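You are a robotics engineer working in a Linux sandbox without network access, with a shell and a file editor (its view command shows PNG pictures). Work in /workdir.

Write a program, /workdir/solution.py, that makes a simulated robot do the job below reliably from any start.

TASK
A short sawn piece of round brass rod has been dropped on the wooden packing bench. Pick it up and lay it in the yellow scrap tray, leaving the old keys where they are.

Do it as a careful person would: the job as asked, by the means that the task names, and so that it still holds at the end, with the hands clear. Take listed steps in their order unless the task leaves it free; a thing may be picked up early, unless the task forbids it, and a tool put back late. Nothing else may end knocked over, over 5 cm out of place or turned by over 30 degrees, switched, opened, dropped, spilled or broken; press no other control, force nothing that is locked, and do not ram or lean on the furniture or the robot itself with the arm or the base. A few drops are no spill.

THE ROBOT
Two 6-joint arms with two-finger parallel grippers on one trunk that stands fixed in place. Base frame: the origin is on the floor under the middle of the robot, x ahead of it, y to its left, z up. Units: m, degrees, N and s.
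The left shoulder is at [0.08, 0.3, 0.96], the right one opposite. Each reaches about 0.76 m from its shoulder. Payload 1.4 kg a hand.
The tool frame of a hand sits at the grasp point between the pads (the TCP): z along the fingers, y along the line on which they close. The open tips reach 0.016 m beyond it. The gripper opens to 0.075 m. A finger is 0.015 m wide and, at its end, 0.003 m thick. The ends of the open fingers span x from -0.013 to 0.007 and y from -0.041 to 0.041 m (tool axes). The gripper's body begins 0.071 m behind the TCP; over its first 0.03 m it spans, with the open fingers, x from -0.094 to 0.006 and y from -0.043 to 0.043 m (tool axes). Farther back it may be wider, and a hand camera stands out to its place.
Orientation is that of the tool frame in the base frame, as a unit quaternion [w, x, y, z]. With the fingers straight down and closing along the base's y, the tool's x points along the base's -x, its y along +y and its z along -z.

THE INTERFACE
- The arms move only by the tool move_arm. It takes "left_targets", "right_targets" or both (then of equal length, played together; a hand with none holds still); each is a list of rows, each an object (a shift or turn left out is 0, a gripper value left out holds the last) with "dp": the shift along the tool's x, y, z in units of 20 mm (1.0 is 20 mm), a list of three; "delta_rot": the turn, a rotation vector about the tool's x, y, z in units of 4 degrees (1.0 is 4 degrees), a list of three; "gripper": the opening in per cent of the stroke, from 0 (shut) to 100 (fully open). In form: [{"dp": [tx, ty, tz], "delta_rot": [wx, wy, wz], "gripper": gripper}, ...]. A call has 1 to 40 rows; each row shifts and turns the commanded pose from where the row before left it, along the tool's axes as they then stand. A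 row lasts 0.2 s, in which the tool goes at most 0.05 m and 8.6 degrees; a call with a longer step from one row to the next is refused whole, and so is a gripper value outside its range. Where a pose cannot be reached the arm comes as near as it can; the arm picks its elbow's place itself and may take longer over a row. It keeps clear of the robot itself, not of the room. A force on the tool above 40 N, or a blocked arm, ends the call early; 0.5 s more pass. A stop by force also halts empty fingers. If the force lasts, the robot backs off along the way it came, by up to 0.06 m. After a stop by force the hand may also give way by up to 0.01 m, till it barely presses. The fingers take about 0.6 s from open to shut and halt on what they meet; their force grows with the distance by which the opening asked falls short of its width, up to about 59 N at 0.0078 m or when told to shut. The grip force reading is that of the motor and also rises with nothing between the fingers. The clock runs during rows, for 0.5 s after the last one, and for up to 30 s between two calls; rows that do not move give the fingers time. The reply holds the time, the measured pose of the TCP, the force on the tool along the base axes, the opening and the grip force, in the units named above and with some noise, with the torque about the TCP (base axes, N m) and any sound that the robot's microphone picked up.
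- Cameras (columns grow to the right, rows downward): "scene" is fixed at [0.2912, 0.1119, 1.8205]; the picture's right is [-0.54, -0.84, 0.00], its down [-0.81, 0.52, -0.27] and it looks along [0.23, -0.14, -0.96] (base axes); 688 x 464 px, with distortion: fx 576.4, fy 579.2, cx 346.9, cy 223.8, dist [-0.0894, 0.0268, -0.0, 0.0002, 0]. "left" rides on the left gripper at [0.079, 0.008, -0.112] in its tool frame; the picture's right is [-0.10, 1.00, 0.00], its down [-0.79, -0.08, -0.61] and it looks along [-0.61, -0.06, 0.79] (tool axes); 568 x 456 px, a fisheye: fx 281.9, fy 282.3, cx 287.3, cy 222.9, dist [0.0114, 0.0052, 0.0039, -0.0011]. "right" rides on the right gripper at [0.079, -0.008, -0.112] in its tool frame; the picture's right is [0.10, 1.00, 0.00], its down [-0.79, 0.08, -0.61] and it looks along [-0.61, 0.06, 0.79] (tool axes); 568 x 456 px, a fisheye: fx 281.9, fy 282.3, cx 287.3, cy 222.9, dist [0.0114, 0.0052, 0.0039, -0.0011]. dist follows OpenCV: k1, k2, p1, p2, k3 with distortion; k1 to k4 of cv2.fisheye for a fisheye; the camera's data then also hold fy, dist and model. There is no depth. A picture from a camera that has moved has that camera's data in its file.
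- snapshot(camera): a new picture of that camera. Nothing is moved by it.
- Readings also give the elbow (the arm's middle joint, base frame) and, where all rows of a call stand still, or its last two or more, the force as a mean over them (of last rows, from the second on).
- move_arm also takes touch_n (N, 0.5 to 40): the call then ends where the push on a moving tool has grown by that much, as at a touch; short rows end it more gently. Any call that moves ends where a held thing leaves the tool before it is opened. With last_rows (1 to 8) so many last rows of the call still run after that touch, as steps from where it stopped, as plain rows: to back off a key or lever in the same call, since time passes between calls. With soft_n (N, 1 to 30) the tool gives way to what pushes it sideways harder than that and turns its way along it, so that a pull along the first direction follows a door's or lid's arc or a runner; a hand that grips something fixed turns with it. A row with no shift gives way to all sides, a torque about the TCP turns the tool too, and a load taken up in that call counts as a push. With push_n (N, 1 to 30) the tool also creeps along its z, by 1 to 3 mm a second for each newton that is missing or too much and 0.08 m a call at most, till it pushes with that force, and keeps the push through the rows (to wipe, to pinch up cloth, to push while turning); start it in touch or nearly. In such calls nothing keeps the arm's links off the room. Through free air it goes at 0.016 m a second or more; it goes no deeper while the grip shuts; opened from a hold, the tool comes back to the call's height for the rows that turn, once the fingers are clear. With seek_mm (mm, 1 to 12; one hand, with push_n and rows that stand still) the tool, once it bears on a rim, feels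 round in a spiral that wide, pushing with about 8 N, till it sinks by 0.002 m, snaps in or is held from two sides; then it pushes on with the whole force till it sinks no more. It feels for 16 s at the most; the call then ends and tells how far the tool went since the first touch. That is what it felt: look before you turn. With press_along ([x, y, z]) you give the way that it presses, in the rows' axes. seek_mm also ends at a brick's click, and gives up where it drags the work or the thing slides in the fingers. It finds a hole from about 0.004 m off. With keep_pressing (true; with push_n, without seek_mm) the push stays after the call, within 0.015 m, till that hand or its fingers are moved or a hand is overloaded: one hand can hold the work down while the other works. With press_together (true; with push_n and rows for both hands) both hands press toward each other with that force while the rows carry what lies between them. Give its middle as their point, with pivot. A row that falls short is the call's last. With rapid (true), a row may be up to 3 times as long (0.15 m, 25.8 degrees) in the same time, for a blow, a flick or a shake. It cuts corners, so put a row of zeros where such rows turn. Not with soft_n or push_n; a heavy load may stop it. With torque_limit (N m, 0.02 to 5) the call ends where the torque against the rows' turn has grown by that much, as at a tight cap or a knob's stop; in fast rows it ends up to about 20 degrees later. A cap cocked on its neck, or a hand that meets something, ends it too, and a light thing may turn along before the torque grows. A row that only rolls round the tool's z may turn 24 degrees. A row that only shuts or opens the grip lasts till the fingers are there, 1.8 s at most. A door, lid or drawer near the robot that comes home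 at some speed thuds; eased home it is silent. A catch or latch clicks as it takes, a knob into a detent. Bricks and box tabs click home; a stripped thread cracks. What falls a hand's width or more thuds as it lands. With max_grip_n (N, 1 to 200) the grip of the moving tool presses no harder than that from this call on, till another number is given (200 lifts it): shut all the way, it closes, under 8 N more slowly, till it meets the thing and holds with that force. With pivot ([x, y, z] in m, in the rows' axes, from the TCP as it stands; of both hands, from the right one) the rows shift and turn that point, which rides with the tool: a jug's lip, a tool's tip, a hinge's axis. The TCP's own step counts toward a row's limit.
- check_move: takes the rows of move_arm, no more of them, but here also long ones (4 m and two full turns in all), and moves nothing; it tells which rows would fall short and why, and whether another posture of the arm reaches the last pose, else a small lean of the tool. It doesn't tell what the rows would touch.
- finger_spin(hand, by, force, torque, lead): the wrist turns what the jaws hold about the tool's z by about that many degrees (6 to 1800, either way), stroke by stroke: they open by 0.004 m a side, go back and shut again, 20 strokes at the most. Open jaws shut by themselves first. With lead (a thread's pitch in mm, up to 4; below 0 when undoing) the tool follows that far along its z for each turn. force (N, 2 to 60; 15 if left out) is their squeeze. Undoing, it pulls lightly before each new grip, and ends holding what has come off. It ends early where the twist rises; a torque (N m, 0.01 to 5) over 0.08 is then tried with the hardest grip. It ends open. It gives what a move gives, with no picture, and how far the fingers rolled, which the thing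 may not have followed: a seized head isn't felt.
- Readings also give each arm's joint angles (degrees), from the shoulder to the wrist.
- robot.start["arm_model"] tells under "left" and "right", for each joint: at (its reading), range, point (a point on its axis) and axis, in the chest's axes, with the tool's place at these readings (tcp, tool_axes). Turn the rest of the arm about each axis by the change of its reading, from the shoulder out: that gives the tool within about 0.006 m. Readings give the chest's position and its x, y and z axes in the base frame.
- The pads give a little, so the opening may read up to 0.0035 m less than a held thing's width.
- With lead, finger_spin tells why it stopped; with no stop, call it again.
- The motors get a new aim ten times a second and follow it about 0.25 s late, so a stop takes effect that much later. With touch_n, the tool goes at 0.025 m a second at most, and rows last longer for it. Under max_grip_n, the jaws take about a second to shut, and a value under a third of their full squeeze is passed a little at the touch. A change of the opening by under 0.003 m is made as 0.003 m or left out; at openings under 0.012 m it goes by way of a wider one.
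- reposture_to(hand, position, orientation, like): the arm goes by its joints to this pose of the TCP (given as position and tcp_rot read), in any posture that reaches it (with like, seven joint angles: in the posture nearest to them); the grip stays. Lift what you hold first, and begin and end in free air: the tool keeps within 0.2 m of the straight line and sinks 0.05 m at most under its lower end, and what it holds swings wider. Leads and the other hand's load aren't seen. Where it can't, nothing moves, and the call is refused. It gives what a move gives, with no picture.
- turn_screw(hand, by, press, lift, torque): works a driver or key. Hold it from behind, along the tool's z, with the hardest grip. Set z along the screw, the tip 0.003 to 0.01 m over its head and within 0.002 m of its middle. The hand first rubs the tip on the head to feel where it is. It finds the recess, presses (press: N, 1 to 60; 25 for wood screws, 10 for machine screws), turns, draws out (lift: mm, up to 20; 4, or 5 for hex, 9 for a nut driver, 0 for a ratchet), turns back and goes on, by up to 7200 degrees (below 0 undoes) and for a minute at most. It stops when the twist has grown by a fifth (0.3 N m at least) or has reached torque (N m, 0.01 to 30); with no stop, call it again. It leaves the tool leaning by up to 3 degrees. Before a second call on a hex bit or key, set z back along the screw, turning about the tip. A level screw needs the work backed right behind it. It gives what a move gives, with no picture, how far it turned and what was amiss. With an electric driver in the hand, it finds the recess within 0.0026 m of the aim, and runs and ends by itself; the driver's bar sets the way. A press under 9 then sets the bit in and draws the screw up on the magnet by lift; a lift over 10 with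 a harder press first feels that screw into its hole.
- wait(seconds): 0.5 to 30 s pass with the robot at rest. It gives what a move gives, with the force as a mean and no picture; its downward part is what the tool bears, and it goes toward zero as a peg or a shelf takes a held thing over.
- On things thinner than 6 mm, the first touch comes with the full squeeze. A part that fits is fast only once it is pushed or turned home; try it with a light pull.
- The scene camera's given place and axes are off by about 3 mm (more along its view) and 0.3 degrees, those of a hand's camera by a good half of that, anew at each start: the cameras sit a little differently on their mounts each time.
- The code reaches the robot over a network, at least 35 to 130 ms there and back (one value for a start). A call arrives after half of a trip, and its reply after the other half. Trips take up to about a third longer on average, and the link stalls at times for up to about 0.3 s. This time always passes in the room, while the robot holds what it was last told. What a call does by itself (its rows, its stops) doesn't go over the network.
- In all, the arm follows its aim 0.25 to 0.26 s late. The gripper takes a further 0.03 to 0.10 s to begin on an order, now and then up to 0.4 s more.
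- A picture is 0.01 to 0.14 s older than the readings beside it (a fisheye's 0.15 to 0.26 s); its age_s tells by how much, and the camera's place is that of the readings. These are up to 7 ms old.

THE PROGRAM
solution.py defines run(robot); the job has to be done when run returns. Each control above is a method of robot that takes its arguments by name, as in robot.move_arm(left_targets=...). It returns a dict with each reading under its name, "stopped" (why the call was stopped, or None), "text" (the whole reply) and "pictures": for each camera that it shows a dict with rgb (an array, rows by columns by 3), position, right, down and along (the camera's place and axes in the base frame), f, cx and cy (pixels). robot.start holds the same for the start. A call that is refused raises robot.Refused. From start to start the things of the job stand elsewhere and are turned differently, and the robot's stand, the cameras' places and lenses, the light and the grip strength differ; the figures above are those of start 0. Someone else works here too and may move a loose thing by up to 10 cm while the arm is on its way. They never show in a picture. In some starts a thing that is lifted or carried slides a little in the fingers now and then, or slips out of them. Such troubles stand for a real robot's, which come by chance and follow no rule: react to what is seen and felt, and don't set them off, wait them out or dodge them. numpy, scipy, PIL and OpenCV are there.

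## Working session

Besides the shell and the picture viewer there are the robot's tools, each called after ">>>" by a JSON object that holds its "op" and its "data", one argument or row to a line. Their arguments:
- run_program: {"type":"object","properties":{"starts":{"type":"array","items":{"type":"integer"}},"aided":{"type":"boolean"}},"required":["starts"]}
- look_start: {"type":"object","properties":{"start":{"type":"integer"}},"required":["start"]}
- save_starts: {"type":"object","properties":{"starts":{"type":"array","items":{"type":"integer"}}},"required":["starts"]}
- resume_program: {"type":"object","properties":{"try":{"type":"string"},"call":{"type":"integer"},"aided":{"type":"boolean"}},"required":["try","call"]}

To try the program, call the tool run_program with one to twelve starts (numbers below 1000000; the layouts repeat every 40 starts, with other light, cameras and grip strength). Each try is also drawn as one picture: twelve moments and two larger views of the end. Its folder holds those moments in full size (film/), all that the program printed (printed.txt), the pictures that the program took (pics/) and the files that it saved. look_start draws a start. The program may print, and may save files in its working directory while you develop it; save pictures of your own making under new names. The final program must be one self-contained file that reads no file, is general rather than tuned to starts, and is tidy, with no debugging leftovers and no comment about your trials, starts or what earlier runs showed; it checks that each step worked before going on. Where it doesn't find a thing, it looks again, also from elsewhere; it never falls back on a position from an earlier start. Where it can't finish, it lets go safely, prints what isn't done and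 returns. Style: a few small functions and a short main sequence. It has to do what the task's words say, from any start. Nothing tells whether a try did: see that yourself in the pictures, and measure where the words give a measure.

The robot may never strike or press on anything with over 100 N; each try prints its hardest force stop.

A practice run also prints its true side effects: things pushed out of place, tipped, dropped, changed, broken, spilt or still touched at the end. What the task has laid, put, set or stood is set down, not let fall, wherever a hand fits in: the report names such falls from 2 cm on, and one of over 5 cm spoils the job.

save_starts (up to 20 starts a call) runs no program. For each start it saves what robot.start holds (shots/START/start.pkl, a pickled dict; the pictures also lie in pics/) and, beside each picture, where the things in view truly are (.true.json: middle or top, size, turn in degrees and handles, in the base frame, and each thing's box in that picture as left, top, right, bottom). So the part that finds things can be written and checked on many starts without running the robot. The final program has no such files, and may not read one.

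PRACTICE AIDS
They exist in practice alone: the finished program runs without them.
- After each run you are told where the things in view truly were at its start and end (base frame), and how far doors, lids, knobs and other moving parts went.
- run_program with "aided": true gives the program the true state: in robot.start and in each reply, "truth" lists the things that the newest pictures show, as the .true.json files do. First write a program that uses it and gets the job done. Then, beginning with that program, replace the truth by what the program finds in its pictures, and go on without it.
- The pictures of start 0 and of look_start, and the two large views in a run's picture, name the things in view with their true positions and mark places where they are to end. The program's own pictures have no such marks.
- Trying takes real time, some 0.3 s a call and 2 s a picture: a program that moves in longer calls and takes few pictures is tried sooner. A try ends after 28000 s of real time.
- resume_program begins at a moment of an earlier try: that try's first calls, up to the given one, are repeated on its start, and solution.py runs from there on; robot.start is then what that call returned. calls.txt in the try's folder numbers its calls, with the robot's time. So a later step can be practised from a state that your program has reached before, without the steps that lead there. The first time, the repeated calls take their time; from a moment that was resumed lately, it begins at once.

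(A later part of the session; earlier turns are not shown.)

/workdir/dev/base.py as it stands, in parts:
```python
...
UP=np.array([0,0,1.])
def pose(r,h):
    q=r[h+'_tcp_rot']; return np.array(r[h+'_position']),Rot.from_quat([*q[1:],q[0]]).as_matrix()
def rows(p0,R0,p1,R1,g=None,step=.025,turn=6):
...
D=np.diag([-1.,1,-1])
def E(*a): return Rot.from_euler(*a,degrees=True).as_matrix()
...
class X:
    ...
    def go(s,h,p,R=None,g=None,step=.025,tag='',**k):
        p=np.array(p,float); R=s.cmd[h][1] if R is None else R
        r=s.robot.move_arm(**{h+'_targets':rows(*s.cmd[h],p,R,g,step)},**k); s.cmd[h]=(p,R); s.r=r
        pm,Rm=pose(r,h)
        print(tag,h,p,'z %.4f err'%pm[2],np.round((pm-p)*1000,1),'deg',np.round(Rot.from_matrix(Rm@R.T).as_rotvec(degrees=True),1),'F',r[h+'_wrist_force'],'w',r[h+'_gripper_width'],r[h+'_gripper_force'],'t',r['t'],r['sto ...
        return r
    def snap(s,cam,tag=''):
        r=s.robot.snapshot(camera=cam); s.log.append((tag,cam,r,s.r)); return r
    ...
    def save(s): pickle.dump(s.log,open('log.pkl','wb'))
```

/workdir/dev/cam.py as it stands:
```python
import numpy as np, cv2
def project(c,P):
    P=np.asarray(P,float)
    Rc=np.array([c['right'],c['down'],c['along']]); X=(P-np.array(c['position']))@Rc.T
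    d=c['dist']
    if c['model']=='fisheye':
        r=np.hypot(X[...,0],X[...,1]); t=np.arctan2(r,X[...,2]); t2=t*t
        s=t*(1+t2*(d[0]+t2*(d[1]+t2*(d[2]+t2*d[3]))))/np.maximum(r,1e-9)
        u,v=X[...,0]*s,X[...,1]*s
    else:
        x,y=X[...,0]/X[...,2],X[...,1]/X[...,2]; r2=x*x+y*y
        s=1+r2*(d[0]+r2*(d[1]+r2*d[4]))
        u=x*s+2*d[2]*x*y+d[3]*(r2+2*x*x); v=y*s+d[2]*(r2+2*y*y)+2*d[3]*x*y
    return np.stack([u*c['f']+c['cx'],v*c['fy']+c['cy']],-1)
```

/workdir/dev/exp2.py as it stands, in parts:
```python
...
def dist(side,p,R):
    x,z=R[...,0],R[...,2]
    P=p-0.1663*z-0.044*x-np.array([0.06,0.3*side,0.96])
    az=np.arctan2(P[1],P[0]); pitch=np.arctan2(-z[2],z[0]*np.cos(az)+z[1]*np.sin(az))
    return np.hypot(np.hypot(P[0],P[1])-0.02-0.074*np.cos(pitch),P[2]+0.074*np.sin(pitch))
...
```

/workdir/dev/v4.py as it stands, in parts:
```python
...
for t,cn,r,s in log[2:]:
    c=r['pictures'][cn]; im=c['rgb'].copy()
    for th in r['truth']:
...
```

View /workdir/pics/a.png

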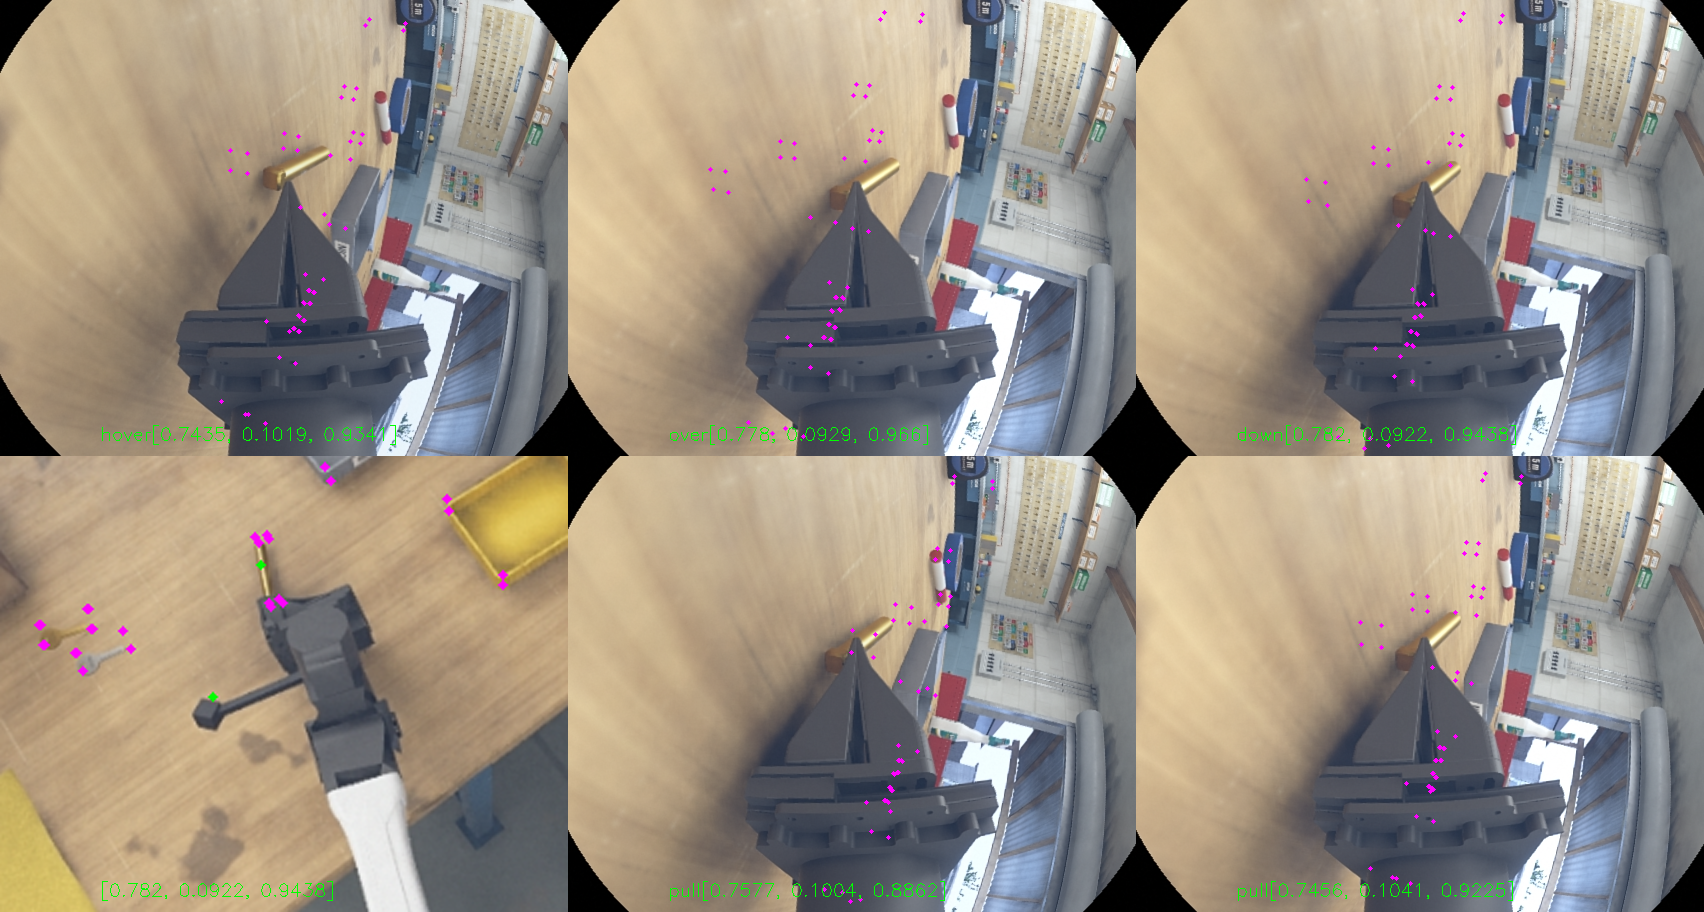

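```bash
cd /workdir; cat dev/base.py dev/exp.py dev/exp2.py - > solution.py <<'E'
from scipy.optimize import brentq
def run(robot):
    x=X(robot); h='left'
    x.snap('scene')
    x.go(h,[.397,.303,.97],D,0)
    for th,roll in ((45,0),(62,85)):
        R=E('z',-8+3.3*np.sign(roll))@E('y',-th)@D@E('z',roll)
        u=np.array([np.cos(np.radians(-8)),np.sin(np.radians(-8)),0]); P=lambda r:np.array([.06,.3,.96])+u*r
        for d in (.45,.48,.49,.5,.505,.508,.511,.513,.515,.511,.505,.49):
            p=P(brentq(lambda r:dist(1,P(r),R)-d,.3,.9))
            r=robot.move_arm(left_targets=rows(*x.cmd[h],p,R,step=.02 if d==.45 else .004)+[{}]*2); x.cmd[h]=(p,R); x.r=r
            pm,Rm=pose(r,h)
            print(th,d,'err',np.round((pm-p)*1000),np.round(Rot.from_matrix(Rm@R.T).as_rotvec(degrees=True),1),r['left_joint angles'],r['t'])
            x.snap(h,(th,d,p,R))
    x.save()
E
```

```text
(no output)
```

>>> {"op": "run_program", "data": {
  "starts": [5,6],
  "aided": true
}}

```text
start 5: the program ran to its end; ended at 44 s after 50 calls; force stops 1, the hardest at 40 N; side effects: none; picture: runs/007_start5/film.png
truly, at the start (base frame, m): plug follower middle [0.81, 0.083, 0.886], turned 157.0 degrees; brass scrap tray top [0.692, -0.193, 0.883], turned 87.0 degrees; brass scrap tray middle [0.692, -0.193, 0.895], turned 87.0 degrees; polishing cloth middle [0.65, 0.501, 0.881], its own corners [[0.498, 0.577, 0.881], [0.499, 0.573, 0.883], [0.799, 0.573, 0.883], [0.799, 0.574, 0.881]], 52% lying open; shop rag middle [0.702, -0.501, 0.881], its own corners [[0.55, -0.385, 0.881], [0.583, -0.643, 0.881], [0.844, -0.613, 0.881], [0.812, -0.356, 0.883]], 100% lying open; old key middle [0.82, -0.299, 0.881], turned -76.0 degrees
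truly, at the end (base frame, m): plug follower middle [0.81, 0.083, 0.886], turned 157.0 degrees; brass scrap tray top [0.692, -0.193, 0.883], turned 87.0 degrees; old key middle [0.848, 0.281, 0.881], turned -100.0 degrees; old key middle [0.898, 0.301, 0.881], turned -108.0 degrees; polishing cloth middle [0.65, 0.501, 0.881], its own corners [[0.498, 0.577, 0.881], [0.499, 0.573, 0.883], [0.799, 0.573, 0.883], [0.799, 0.574, 0.881]], 52% lying open; brass scrap tray middle [0.692, -0.193, 0.895], turned 87.0 degrees; nickel scrap tray middle [0.92, -0.11, 0.895], turned -90.0 degrees; shop rag middle [0.702, -0.501, 0.881], its own corners [[0.55, -0.385, 0.881], [0.583, -0.643, 0.881], [0.844, -0.613, 0.881], [0.812, -0.356, 0.883]], 100% lying open; marker pen middle [1.07, -0.02, 0.889], turned -60.0 degrees; old key middle [0.82, -0.299, 0.881], turned -76.0 degrees
 left [0.397 0.303 0.97 ] z 0.9620 err [-1.5 -1.  -8. ] deg [-0.3  1.  -0.1] F [-2.4, -1.3, -3.0] w 0.0 33.7 t 1.4 
45 0.45 err [-3.  1.  3.] [-0.3  0.   0.4] [7.9, 34.1, 0.0, 73.0, 28.0, 89.9, 0.4] 4.8
45 0.48 err [-0.  0.  5.] [-0.5 -0.9  0.3] [7.9, 43.0, 0.0, 58.4, 32.7, 89.9, 0.3] 7.6
45 0.49 err [-0.  1.  6.] [-0.4 -0.9  0.2] [7.9, 46.8, 0.0, 51.7, 35.6, 89.9, 0.3] 9.3
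45 0.5 err [-0.  0.  6.] [-0.4 -1.   0.2] [7.9, 50.8, 0.0, 44.3, 38.8, 89.9, 0.3] 10.9
45 0.505 err [ 1. -0.  6.] [-0.4 -1.   0.2] [7.9, 53.7, 0.0, 39.1, 41.3, 89.9, 0.3] 12.3
45 0.508 err [-0.  1.  5.] [-0.4 -0.6  0.2] [7.9, 55.3, 0.0, 36.3, 42.7, 89.9, 0.3] 13.6
45 0.511 err [1. 1. 7.] [-0.4 -1.1  0.2] [7.9, 57.4, 0.0, 31.8, 44.6, 89.9, 0.3] 14.8
45 0.513 err [1. 1. 6.] [-0.4 -1.1  0.2] [7.9, 59.0, 0.0, 28.9, 46.0, 89.9, 0.3] 16.1
45 0.515 err [-11.   2. -32.] [0.3 4.5 0.3] [7.9, 62.3, 0.0, 28.4, 48.8, 89.8, 0.3] 17.8
45 0.511 err [ -9.   2. -20.] [0.1 3.2 0.2] [7.9, 58.6, 0.0, 33.6, 46.1, 89.8, 0.3] 19.2
45 0.505 err [-10.   2. -24.] [0.2 3.5 0.3] [7.9, 55.0, 0.0, 41.0, 42.6, 89.8, 0.3] 20.6
45 0.49 err [-10.   2. -25.] [0.2 3.9 0.3] [7.9, 48.9, 0.0, 52.3, 37.7, 89.8, 0.3] 22.7
62 0.45 err [ -9.   3. -27.] [0.3 3.9 0.8] [13.7, 47.3, 0.0, 74.0, 1.0, 98.4, -79.7] 26.7
62 0.48 err [ -9.   2. -12.] [-0.2  2.   0.8] [13.5, 53.8, 0.0, 60.1, 6.5, 98.1, -79.8] 29.3
62 0.49 err [ -9.   2. -13.] [-0.2  2.2  0.8] [13.5, 57.0, 0.0, 54.2, 9.2, 98.1, -79.8] 31.0
62 0.5 err [-10.   1. -13.] [-0.2  2.   0.7] [13.4, 60.5, 0.0, 47.5, 12.3, 97.9, -79.9] 32.6
62 0.505 err [ -9.   0. -12.] [-0.2  2.   0.7] [13.4, 62.9, 0.0, 42.7, 14.6, 97.9, -79.9] 34.0
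62 0.508 err [-10.   0. -14.] [-0.2  2.   0.7] [13.4, 64.2, 0.0, 40.6, 15.5, 97.9, -79.9] 35.3
62 0.511 err [-10.   0. -15.] [-0.2  2.1  0.7] [13.4, 66.0, 0.0, 37.3, 17.2, 97.9, -79.9] 36.5
62 0.513 err [ -9.   0. -13.] [-0.2  2.   0.7] [13.4, 67.1, 0.0, 34.8, 18.4, 97.9, -79.9] 37.8
62 0.515 err [-10.   0. -13.] [-0.2  2.   0.6] [13.3, 67.7, 0.0, 33.5, 19.1, 97.8, -80.0] 39.0
62 0.511 err [-12.   1. -38.] [0.3 4.5 0.6] [13.3, 67.8, 0.0, 37.0, 18.0, 97.8, -80.0] 40.4
62 0.505 err [-10.   2. -33.] [0.2 4.  0.7] [13.3, 64.8, 0.0, 42.1, 15.6, 97.8, -80.0] 41.9
62 0.49 err [-10.   2. -33.] [0.3 4.2 0.6] [13.4, 58.9, 0.0, 53.3, 10.3, 97.9, -80.0] 43.8

start 6: the program ran to its end; ended at 44 s after 50 calls; force stops 0; side effects: none; picture: runs/007_start6/film.png
truly, at the start (base frame, m): plug follower middle [0.529, 0.04, 0.886], turned -46.0 degrees; brass scrap tray top [0.545, -0.192, 0.883], turned 83.0 degrees; brass scrap tray middle [0.545, -0.192, 0.895], turned 83.0 degrees; polishing cloth middle [0.6, 0.501, 0.881], its own corners [[0.448, 0.577, 0.881], [0.449, 0.573, 0.883], [0.749, 0.573, 0.883], [0.749, 0.574, 0.881]], 52% lying open; shop rag middle [0.652, -0.501, 0.881], its own corners [[0.5, -0.385, 0.881], [0.533, -0.643, 0.881], [0.794, -0.613, 0.881], [0.762, -0.356, 0.883]], 100% lying open; old key middle [0.77, -0.299, 0.881], turned -76.0 degrees; old key middle [0.77, 0.222, 0.881], turned -100.0 degrees; old key middle [0.82, -0.279, 0.881], turned -65.0 degrees; old key middle [0.82, 0.242, 0.881], turned -108.0 degrees
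truly, at the end (base frame, m): plug follower middle [0.529, 0.04, 0.886], turned -46.0 degrees; brass scrap tray top [0.545, -0.192, 0.883], turned 83.0 degrees; old key middle [0.77, 0.222, 0.881], turned -100.0 degrees; old key middle [0.82, 0.242, 0.881], turned -108.0 degrees; brass scrap tray middle [0.545, -0.192, 0.895], turned 83.0 degrees; shop rag middle [0.652, -0.501, 0.881], its own corners [[0.5, -0.385, 0.881], [0.533, -0.643, 0.881], [0.794, -0.613, 0.881], [0.762, -0.356, 0.883]], 100% lying open; nickel scrap tray middle [0.87, -0.11, 0.895], turned -90.0 degrees; polishing cloth middle [0.6, 0.501, 0.881], its own corners [[0.448, 0.577, 0.881], [0.449, 0.573, 0.883], [0.749, 0.573, 0.883], [0.749, 0.574, 0.881]], 52% lying open; marker pen middle [1.02, -0.02, 0.889], turned -60.0 degrees; open cardboard box middle [1.017, 0.439, 1.0], turned -86.0 degrees; old key middle [0.77, -0.299, 0.881], turned -76.0 degrees; tape measure middle [1.15, 0.15, 0.913], turned -75.0 degrees; old key middle [0.82, -0.279, 0.881], turned -65.0 degrees
 left [0.397 0.303 0.97 ] z 0.9651 err [-1.1  0.4 -4.9] deg [0.2 0.9 0.1] F [0.0, 0.1, -2.6] w 0.0 43.2 t 1.5 
45 0.45 err [-3.  1.  5.] [-0.3  0.   0.3] [7.9, 34.0, 0.0, 72.7, 28.2, 89.9, 0.3] 4.9
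45 0.48 err [-1.  1.  5.] [-0.4 -0.6  0.2] [7.9, 43.2, 0.0, 58.1, 33.1, 89.9, 0.3] 7.8
45 0.49 err [-0.  1.  5.] [-0.4 -0.6  0.2] [7.9, 46.9, 0.0, 51.5, 35.9, 89.9, 0.3] 9.5
45 0.5 err [-0.  1.  5.] [-0.4 -0.8  0.2] [7.9, 51.2, 0.0, 43.8, 39.3, 89.9, 0.3] 11.1
45 0.505 err [-0.  1.  6.] [-0.4 -0.8  0.2] [7.9, 53.7, 0.0, 39.0, 41.5, 89.9, 0.3] 12.6
45 0.508 err [0. 1. 6.] [-0.4 -0.8  0.2] [7.9, 55.7, 0.0, 35.3, 43.3, 89.9, 0.3] 13.9
45 0.511 err [-0.  0.  6.] [-0.4 -0.8  0.2] [7.9, 57.5, 0.0, 31.8, 44.9, 89.9, 0.3] 15.1
45 0.513 err [1. 1. 6.] [-0.4 -0.9  0.2] [7.9, 59.4, 0.0, 28.0, 46.6, 89.9, 0.3] 16.5
45 0.515 err [-0.  0.  7.] [-0.4 -0.8  0.2] [7.9, 61.2, 0.0, 24.4, 48.6, 89.9, 0.3] 17.8
45 0.511 err [ -2.   1. -12.] [-0.   1.6  0.2] [7.9, 59.9, 0.0, 30.1, 46.5, 89.9, 0.3] 19.2
45 0.505 err [ -1.   1. -10.] [-0.2  1.2  0.2] [7.9, 55.6, 0.0, 37.9, 42.7, 89.9, 0.3] 20.7
45 0.49 err [-1.  1. -9.] [-0.2  1.2  0.2] [7.9, 48.9, 0.0, 50.0, 37.3, 89.9, 0.3] 22.8
62 0.45 err [-1.  2. -8.] [-0.1  1.1  0.6] [13.7, 47.0, 0.0, 72.2, 0.1, 98.3, -80.1] 26.9
62 0.48 err [-2. -0.  7.] [-0.4 -0.7  0.4] [13.5, 53.8, 0.0, 57.8, 6.0, 98.1, -80.4] 29.6
62 0.49 err [-2. -1.  7.] [-0.4 -0.7  0.4] [13.5, 57.2, 0.0, 51.6, 8.9, 98.0, -80.4] 31.3
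62 0.5 err [-2. -1.  8.] [-0.4 -0.6  0.3] [13.4, 61.2, 0.0, 43.7, 12.6, 97.8, -80.5] 32.9
62 0.505 err [-2. -1.  8.] [-0.4 -0.6  0.3] [13.4, 63.7, 0.0, 38.9, 14.9, 97.8, -80.5] 34.5
62 0.508 err [-2. -1.  8.] [-0.4 -0.6  0.3] [13.3, 65.2, 0.0, 36.0, 16.3, 97.8, -80.5] 35.7
62 0.511 err [-1. -2.  8.] [-0.4 -0.8  0.3] [13.3, 67.5, 0.0, 31.4, 18.5, 97.8, -80.5] 37.0
62 0.513 err [-1. -1.  7.] [-0.4 -0.7  0.3] [13.3, 69.5, 0.0, 27.9, 20.3, 97.7, -80.6] 38.2
62 0.515 err [-2. -1.  6.] [-0.4 -0.4  0.3] [13.3, 71.5, 0.0, 23.8, 22.5, 97.7, -80.6] 39.5
62 0.511 err [ -2.  -1. -14.] [0.1 1.6 0.3] [13.3, 69.8, 0.0, 30.2, 19.9, 97.7, -80.6] 41.0
62 0.505 err [ -1.  -1. -13.] [0.  1.5 0.2] [13.3, 66.1, 0.0, 37.2, 16.5, 97.7, -80.6] 42.5
62 0.49 err [ -1.   0. -13.] [0.  1.4 0.3] [13.4, 59.3, 0.0, 50.3, 10.2, 97.7, -80.6] 44.4
```

```bash
cd /workdir; cat > dev/v5.py <<'E'
import pickle,numpy as np,cv2,sys
from cam import *
def box(c,s,yaw):
    a=np.radians(yaw); R=np.array([[np.cos(a),-np.sin(a),0],[np.sin(a),np.cos(a),0],[0,0,1]])
    return np.array([c+R@(np.array([i,j,k])*s/2) for i in(-1,1) for j in(-1,1) for k in(-1,1)])
o=[]
for run in ('007_start5','007_start6'):
  log=pickle.load(open(f'runs/{run}/log.pkl','rb'))
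  for k in (1,4,8,12,13,16,20,24):
    t,cn,r,s=log[k]
    c=r['pictures'][cn]; im=c['rgb'].copy()
    for th in r['truth']:
        if 'size' in th and 'centre' in th and 'box' not in th['name']:
            for p in project(c,box(np.array(th['centre']),np.array(th['size']),th['yaw'])): cv2.circle(im,tuple(np.int32(p)),1,(255,0,255),-1)
    im=im[20:320,70:490].copy()
    cv2.putText(im,str(t[:2]),(10,290),0,.6,(0,255,0)); o.append(im)
cv2.imwrite('pics/a.png',np.vstack([np.hstack(o[j:j+4]) for j in(0,4,8,12)])[...,::-1])
E
python3 dev/v5.py
```

```text
(no output)
```

View /workdir/pics/a.png

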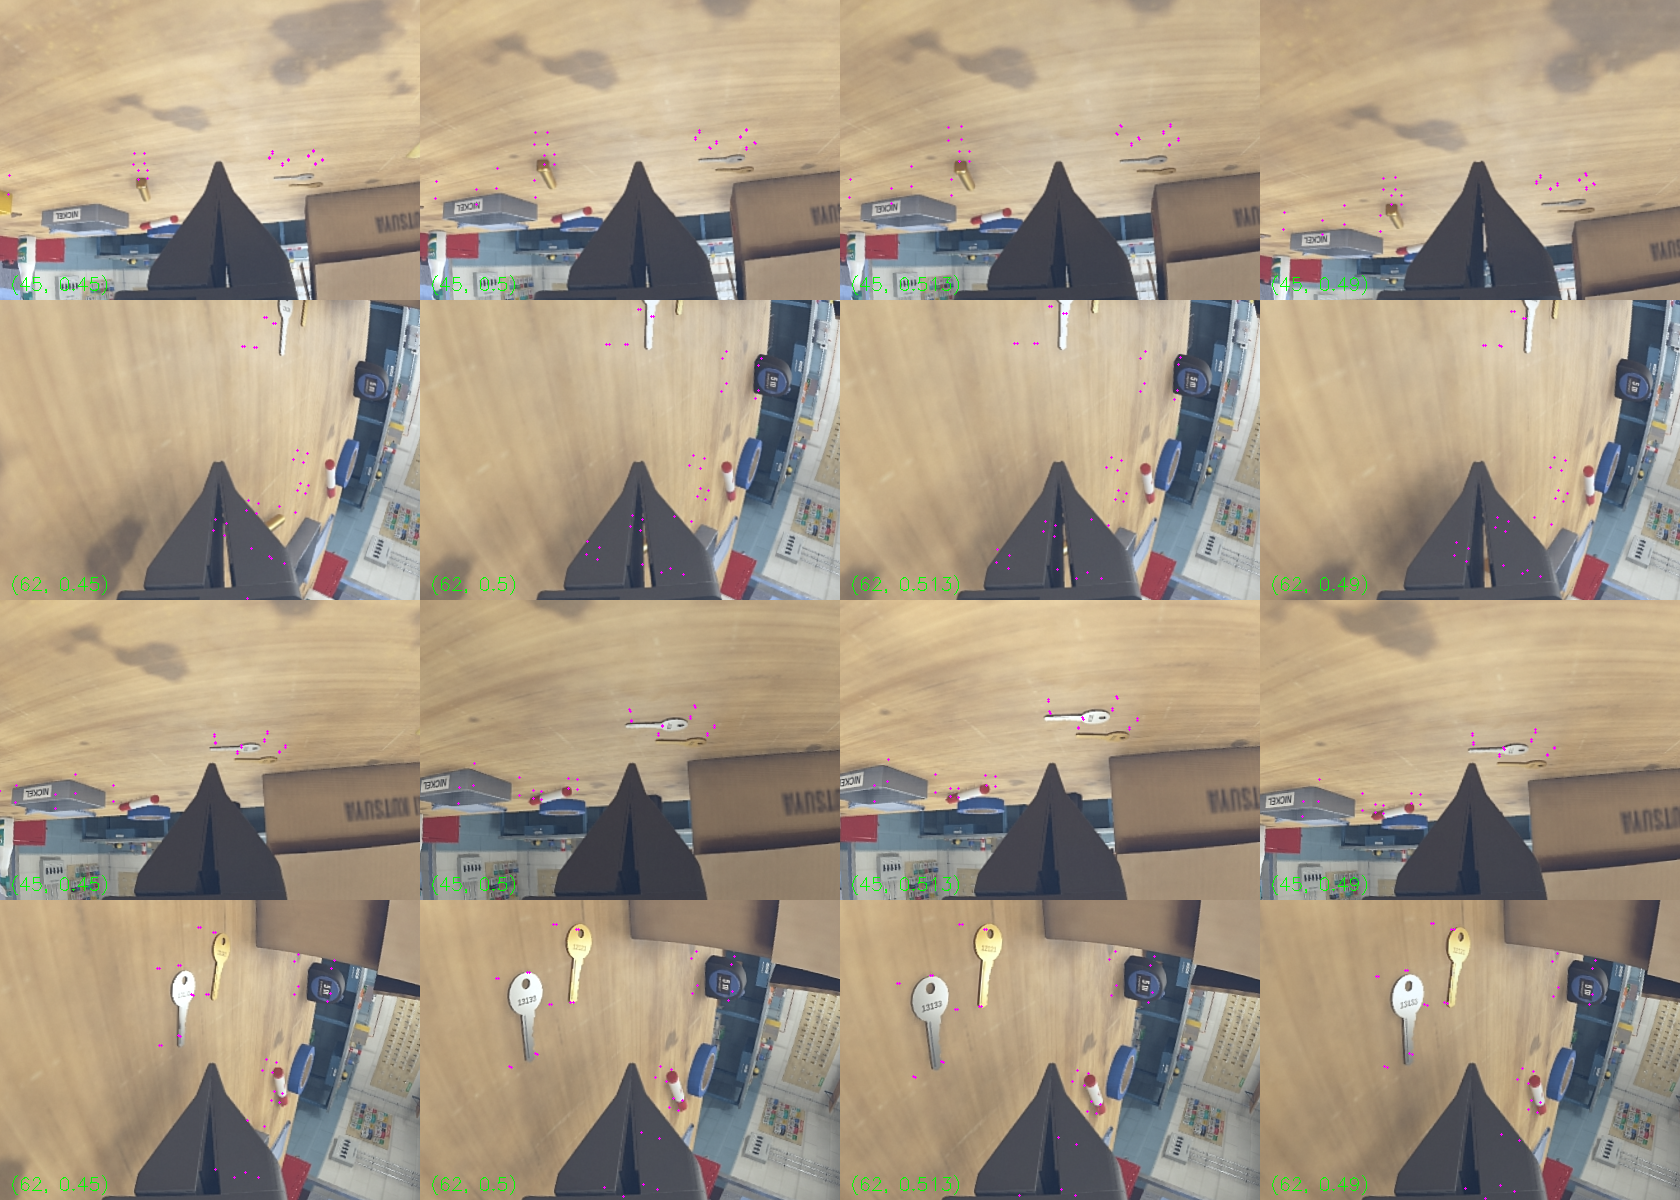

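```bash
cd /workdir; cat dev/base.py dev/exp.py dev/exp2.py - > solution.py <<'E'
from scipy.optimize import brentq
def run(robot):
    x=X(robot); h='left'
    x.snap('scene')
    x.go(h,[.397,.303,.97],D,0)
    for th,roll,d in ((42,0,.47),(42,0,.50),(42,0,.511),(55,85,.47),(55,85,.50),(55,85,.511)):
        R=E('z',-8+3.3*np.sign(roll))@E('y',-th)@D@E('z',roll)
        u=np.array([np.cos(np.radians(-8)),np.sin(np.radians(-8)),0]); P=lambda r:np.array([.06,.3,.90])+u*r
        p=P(brentq(lambda r:dist(1,P(r),R)-d,.3,.9))
        x.go(h,p-R[:,2]*.07+UP*.01,R)
        out=[]
        for dz in(.03,.02,.01,.0,-.01,-.02,-.03,-.03,-.03):
            q=p+UP*dz-u*max(dz,0)*.4
            r=robot.move_arm(left_targets=rows(*x.cmd[h],q,R,step=.008)); x.cmd[h]=(q,R); x.r=r
            pm,Rm=pose(r,h); out.append('%.0f(%.1f,%.0f)%s'%(pm[2]*1000,Rot.from_matrix(Rm@R.T).as_rotvec(degrees=True)[1],r['left_wrist_force'][2],'STOP' if r['stopped'] else ''))
            if dz in(.02,-.02):x.snap(h,(th,d,p,R))
        print('RES',th,roll,d,' '.join(out))
        x.go(h,p-R[:,2]*.07+UP*.01,R)
    x.save()
E
```

```text
(no output)
```

>>> {"op": "run_program", "data": {
  "starts": [5,1]
}}

```text
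start 5: the program ran to its end; ended at 75 s after 80 calls; force stops 0; side effects: none; picture: runs/008_start5/film.png
truly, at the start (base frame, m): plug follower middle [0.81, 0.083, 0.886], turned 157.0 degrees; brass scrap tray top [0.692, -0.193, 0.883], turned 87.0 degrees; brass scrap tray middle [0.692, -0.193, 0.895], turned 87.0 degrees; polishing cloth middle [0.65, 0.501, 0.881], its own corners [[0.498, 0.577, 0.881], [0.499, 0.573, 0.883], [0.799, 0.573, 0.883], [0.799, 0.574, 0.881]], 52% lying open; shop rag middle [0.702, -0.501, 0.881], its own corners [[0.55, -0.385, 0.881], [0.583, -0.643, 0.881], [0.844, -0.613, 0.881], [0.812, -0.356, 0.883]], 100% lying open; old key middle [0.82, -0.299, 0.881], turned -76.0 degrees
truly, at the end (base frame, m): plug follower middle [0.81, 0.083, 0.886], turned 157.0 degrees; brass scrap tray top [0.692, -0.193, 0.883], turned 87.0 degrees; old key middle [0.848, 0.281, 0.881], turned -100.0 degrees; old key middle [0.898, 0.301, 0.881], turned -108.0 degrees; brass scrap tray middle [0.692, -0.193, 0.895], turned 87.0 degrees; polishing cloth middle [0.65, 0.501, 0.881], its own corners [[0.498, 0.577, 0.881], [0.499, 0.573, 0.883], [0.799, 0.573, 0.883], [0.799, 0.574, 0.881]], 52% lying open; shop rag middle [0.702, -0.501, 0.881], its own corners [[0.55, -0.385, 0.881], [0.583, -0.643, 0.881], [0.844, -0.613, 0.881], [0.812, -0.356, 0.883]], 100% lying open; nickel scrap tray middle [0.92, -0.11, 0.895], turned -90.0 degrees; marker pen middle [1.07, -0.02, 0.889], turned -60.0 degrees; old key middle [0.82, -0.299, 0.881], turned -76.0 degrees
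 left [0.397 0.303 0.97 ] z 0.9620 err [-1.5 -1.  -8. ] deg [-0.3  1.  -0.1] F [-2.4, -1.3, -3.0] w 0.0 33.7 t 1.4 
 left [0.602  0.2238 0.962 ] z 0.9627 err [-3.2  2.9  0.7] deg [-0.4  0.5  0.4] F [-4.1, 1.2, 0.2] w 0.0 33.4 t 3.8 
RES 42 0 0.47 934(-0.2,-2) 925(0.2,-0) 914(0.2,1) 910(-0.0,3) 909(-0.1,7) 908(-0.4,10) 907(-0.9,13) 908(-0.9,13) 908(-0.9,14)
 left [0.602  0.2238 0.962 ] z 0.9569 err [ 3.3 -0.8 -5.1] deg [-0.4  0.5  0.1] F [4.3, -0.6, -1.1] w 0.0 34.2 t 14.7 
 left [0.6332 0.2194 0.962 ] z 0.9673 err [-0.1  0.4  5.3] deg [-0.6 -0.5  0.1] F [-12.0, 2.1, -3.7] w 0.0 34.0 t 15.6 
RES 42 0 0.5 935(-0.7,-4) 924(-0.0,1) 913(0.5,-1) 911(0.1,1) 910(-0.4,6) 909(-0.6,10) 909(-1.0,12) 909(-1.0,12) 909(-1.0,12)
 left [0.6332 0.2194 0.962 ] z 0.9580 err [ 2.2 -0.3 -4. ] deg [-0.4  0.1  0.1] F [4.4, -0.4, 0.0] w 0.0 33.1 t 26.4 
 left [0.6446 0.2178 0.962 ] z 0.9692 err [ 1.2 -0.4  7.2] deg [-0.5 -1.   0.1] F [-12.0, 1.4, -2.7] w 0.0 33.7 t 27.2 
RES 42 0 0.511 933(-0.5,-4) 919(0.6,1) 915(-0.3,-2) 914(-1.1,-1) 906(-0.5,3) 912(-1.5,10) 910(-1.6,12) 910(-1.6,11) 910(-1.6,12)
 left [0.6446 0.2178 0.962 ] z 0.9555 err [ 3.7 -0.9 -6.5] deg [-0.4  0.5  0.1] F [-4.4, 1.8, -2.4] w 0.0 33.2 t 38.0 
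 left [0.6684 0.2112 0.9502] z 0.9401 err [  1.2   2.  -10.1] deg [0.1 0.9 0.5] F [9.3, -2.5, 0.4] w 0.0 33.0 t 41.3 
RES 55 85 0.47 934(-1.0,-0) 924(-0.7,-0) 913(-0.3,1) 912(-0.8,2) 911(-1.9,4) 910(-2.9,5) 909(-4.4,7) 909(-4.4,7) 909(-4.4,6)
 left [0.6684 0.2112 0.9502] z 0.9449 err [ 3.7  1.9 -5.3] deg [ 0.5 -0.2  0.2] F [6.7, -1.1, -0.3] w 0.0 33.1 t 52.1 
 left [0.6987 0.2069 0.9502] z 0.9561 err [0.3 0.7 5.9] deg [ 0.  -1.2  0.2] F [-9.3, 2.7, -0.5] w 0.0 33.6 t 53.1 
RES 55 85 0.5 936(-1.1,-2) 926(-1.2,-1) 916(-1.0,-0) 912(-1.6,1) 912(-2.2,3) 911(-3.6,4) 910(-4.5,6) 910(-4.5,6) 910(-4.5,6)
 left [0.6987 0.2069 0.9502] z 0.9480 err [ 6.7  1.6 -2.2] deg [ 0.4 -0.6  0.2] F [9.5, -2.6, 0.9] w 0.0 33.2 t 63.9 
 left [0.7098 0.2053 0.9502] z 0.9586 err [3.9 1.2 8.4] deg [ 0.2 -1.4  0.2] F [-12.8, 2.4, -0.5] w 0.0 33.4 t 64.6 
RES 55 85 0.511 940(-1.7,-1) 924(-0.9,-0) 918(-1.4,0) 931(-4.0,3) 913(-2.6,6) 913(-4.0,6) 911(-5.2,6) 911(-5.2,6) 911(-5.2,5)
 left [0.7098 0.2053 0.9502] z 0.9370 err [  2.2   3.3 -13.2] deg [1.  1.8 0.3] F [12.4, -3.1, 1.1] w 0.0 32.9 t 75.4

start 1: the program ran to its end; ended at 82 s after 80 calls; force stops 0; side effects: none; picture: runs/008_start1/film.png
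truly, at the start (base frame, m): plug follower middle [0.516, 0.151, 0.886], turned 31.0 degrees; brass scrap tray top [0.627, -0.089, 0.883], turned 96.0 degrees; shop rag middle [0.652, -0.451, 0.881], its own corners [[0.5, -0.335, 0.881], [0.533, -0.593, 0.881], [0.794, -0.563, 0.881], [0.762, -0.306, 0.883]], 100% lying open; brass scrap tray middle [0.627, -0.089, 0.895], turned 96.0 degrees; polishing cloth middle [0.6, 0.551, 0.881], its own corners [[0.448, 0.627, 0.881], [0.449, 0.623, 0.883], [0.749, 0.623, 0.883], [0.749, 0.624, 0.881]], 52% lying open; old key middle [0.77, -0.249, 0.881], turned -76.0 degrees; old key middle [0.82, -0.229, 0.881], turned -65.0 degrees; old key middle [0.832, 0.331, 0.881], turned -100.0 degrees
truly, at the end (base frame, m): plug follower middle [0.516, 0.151, 0.886], turned 31.0 degrees; brass scrap tray top [0.627, -0.089, 0.883], turned 96.0 degrees; old key middle [0.832, 0.331, 0.881], turned -100.0 degrees; old key middle [0.882, 0.351, 0.881], turned -108.0 degrees; shop rag middle [0.652, -0.451, 0.881], its own corners [[0.5, -0.335, 0.881], [0.533, -0.593, 0.881], [0.794, -0.563, 0.881], [0.762, -0.306, 0.883]], 100% lying open; brass scrap tray middle [0.627, -0.089, 0.895], turned 96.0 degrees; nickel scrap tray middle [0.87, -0.06, 0.895], turned -90.0 degrees; marker pen middle [1.02, 0.03, 0.889], turned -60.0 degrees; polishing cloth middle [0.6, 0.551, 0.881], its own corners [[0.448, 0.627, 0.881], [0.449, 0.623, 0.883], [0.749, 0.623, 0.883], [0.749, 0.624, 0.881]], 52% lying open; old key middle [0.77, -0.249, 0.881], turned -76.0 degrees; old key middle [0.82, -0.229, 0.881], turned -65.0 degrees; tape measure middle [1.15, 0.2, 0.913], turned -75.0 degrees
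 left [0.397 0.303 0.97 ] z 0.9656 err [-1.2  0.3 -4.4] deg [0.5 0.7 0. ] F [-0.8, -0.2, -3.3] w 0.0 40.2 t 1.5 
 left [0.602  0.2238 0.962 ] z 0.9660 err [-0.2  3.1  4. ] deg [-0.1  0.1  0.2] F [3.2, -0.4, 2.5] w 0.0 40.1 t 4.0 
RES 42 0 0.47 932(0.2,-2) 923(0.1,-1) 912(0.5,-1) 902(0.3,-0) 899(-0.7,2) 897(-0.9,7) 896(-1.6,8) 896(-1.6,8) 896(-1.6,8)
 left [0.602  0.2238 0.962 ] z 0.9576 err [ 3.4  0.9 -4.4] deg [-0.2 -0.1  0.1] F [9.0, -0.7, 0.6] w 0.0 40.6 t 15.8 
 left [0.6332 0.2194 0.962 ] z 0.9658 err [-0.4  1.   3.8] deg [-0.3 -0.7 -0.1] F [-9.8, 1.3, -2.4] w 0.0 40.1 t 16.8 
RES 42 0 0.5 934(-0.7,-3) 925(-0.1,2) 914(0.1,-1) 902(0.3,-1) 898(-0.7,2) 897(-1.0,7) 896(-1.6,8) 896(-1.6,8) 896(-1.6,8)
 left [0.6332 0.2194 0.962 ] z 0.9564 err [ 4.  -0.2 -5.6] deg [-0.1 -0.1 -0. ] F [8.6, -0.8, 1.4] w 0.0 40.6 t 28.5 
 left [0.6446 0.2178 0.962 ] z 0.9673 err [1.3 0.7 5.3] deg [-0.3 -0.8 -0.1] F [-13.8, 1.5, -2.7] w 0.0 39.6 t 29.5 
RES 42 0 0.511 935(-0.8,-0) 925(-0.5,-1) 913(0.1,-2) 904(0.1,-2) 897(-0.7,3) 897(-1.3,6) 896(-1.9,8) 896(-2.0,7) 896(-2.0,6)
 left [0.6446 0.2178 0.962 ] z 0.9561 err [ 5.  -0.2 -5.9] deg [-0.1  0.  -0. ] F [13.6, -1.8, 3.0] w 0.0 40.3 t 41.3 
 left [0.6684 0.2112 0.9502] z 0.9411 err [ 1.9  2.  -9.1] deg [0.1 0.8 0.7] F [7.7, -2.1, -0.3] w 0.0 40.3 t 44.8 
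RES 55 85 0.47 934(-0.6,-1) 922(0.2,0) 911(0.3,1) 901(0.4,0) 898(-0.4,2) 891(-0.9,1) 890(-1.9,3) 890(-1.9,4) 890(-1.9,4)
 left [0.6684 0.2112 0.9502] z 0.9468 err [ 6.9  0.7 -3.4] deg [-0.1 -0.4 -0.1] F [6.9, -1.0, -0.4] w 0.0 40.7 t 56.5 
 left [0.6987 0.2069 0.9502] z 0.9546 err [1.5 0.9 4.4] deg [-0.2 -0.8 -0. ] F [-11.9, 3.0, -1.3] w 0.0 40.3 t 57.6 
RES 55 85 0.5 936(-0.7,-1) 926(-0.6,1) 914(-0.1,-0) 906(-0.5,-1) 902(-1.0,1) 891(-0.9,2) 891(-2.1,4) 891(-2.2,3) 891(-2.2,4)
 left [0.6987 0.2069 0.9502] z 0.9466 err [ 6.7  1.5 -3.6] deg [-0.  -0.3 -0.1] F [8.9, -1.3, -0.9] w 0.0 39.7 t 69.2 
 left [0.7098 0.2053 0.9502] z 0.9582 err [4.4 1.2 8. ] deg [-0.2 -1.1 -0. ] F [-9.9, 2.2, -0.4] w 0.0 40.9 t 70.1 
RES 55 85 0.511 936(-0.8,-1) 925(-0.5,-2) 916(-0.6,0) 908(-0.8,-0) 898(-0.4,0) 892(-1.2,2) 891(-2.2,3) 891(-2.2,3) 891(-2.2,3)
 left [0.7098 0.2053 0.9502] z 0.9431 err [ 4.1  3.7 -7.1] deg [0.3 0.7 0.1] F [10.5, -2.7, 1.4] w 0.0 40.6 t 81.8
```

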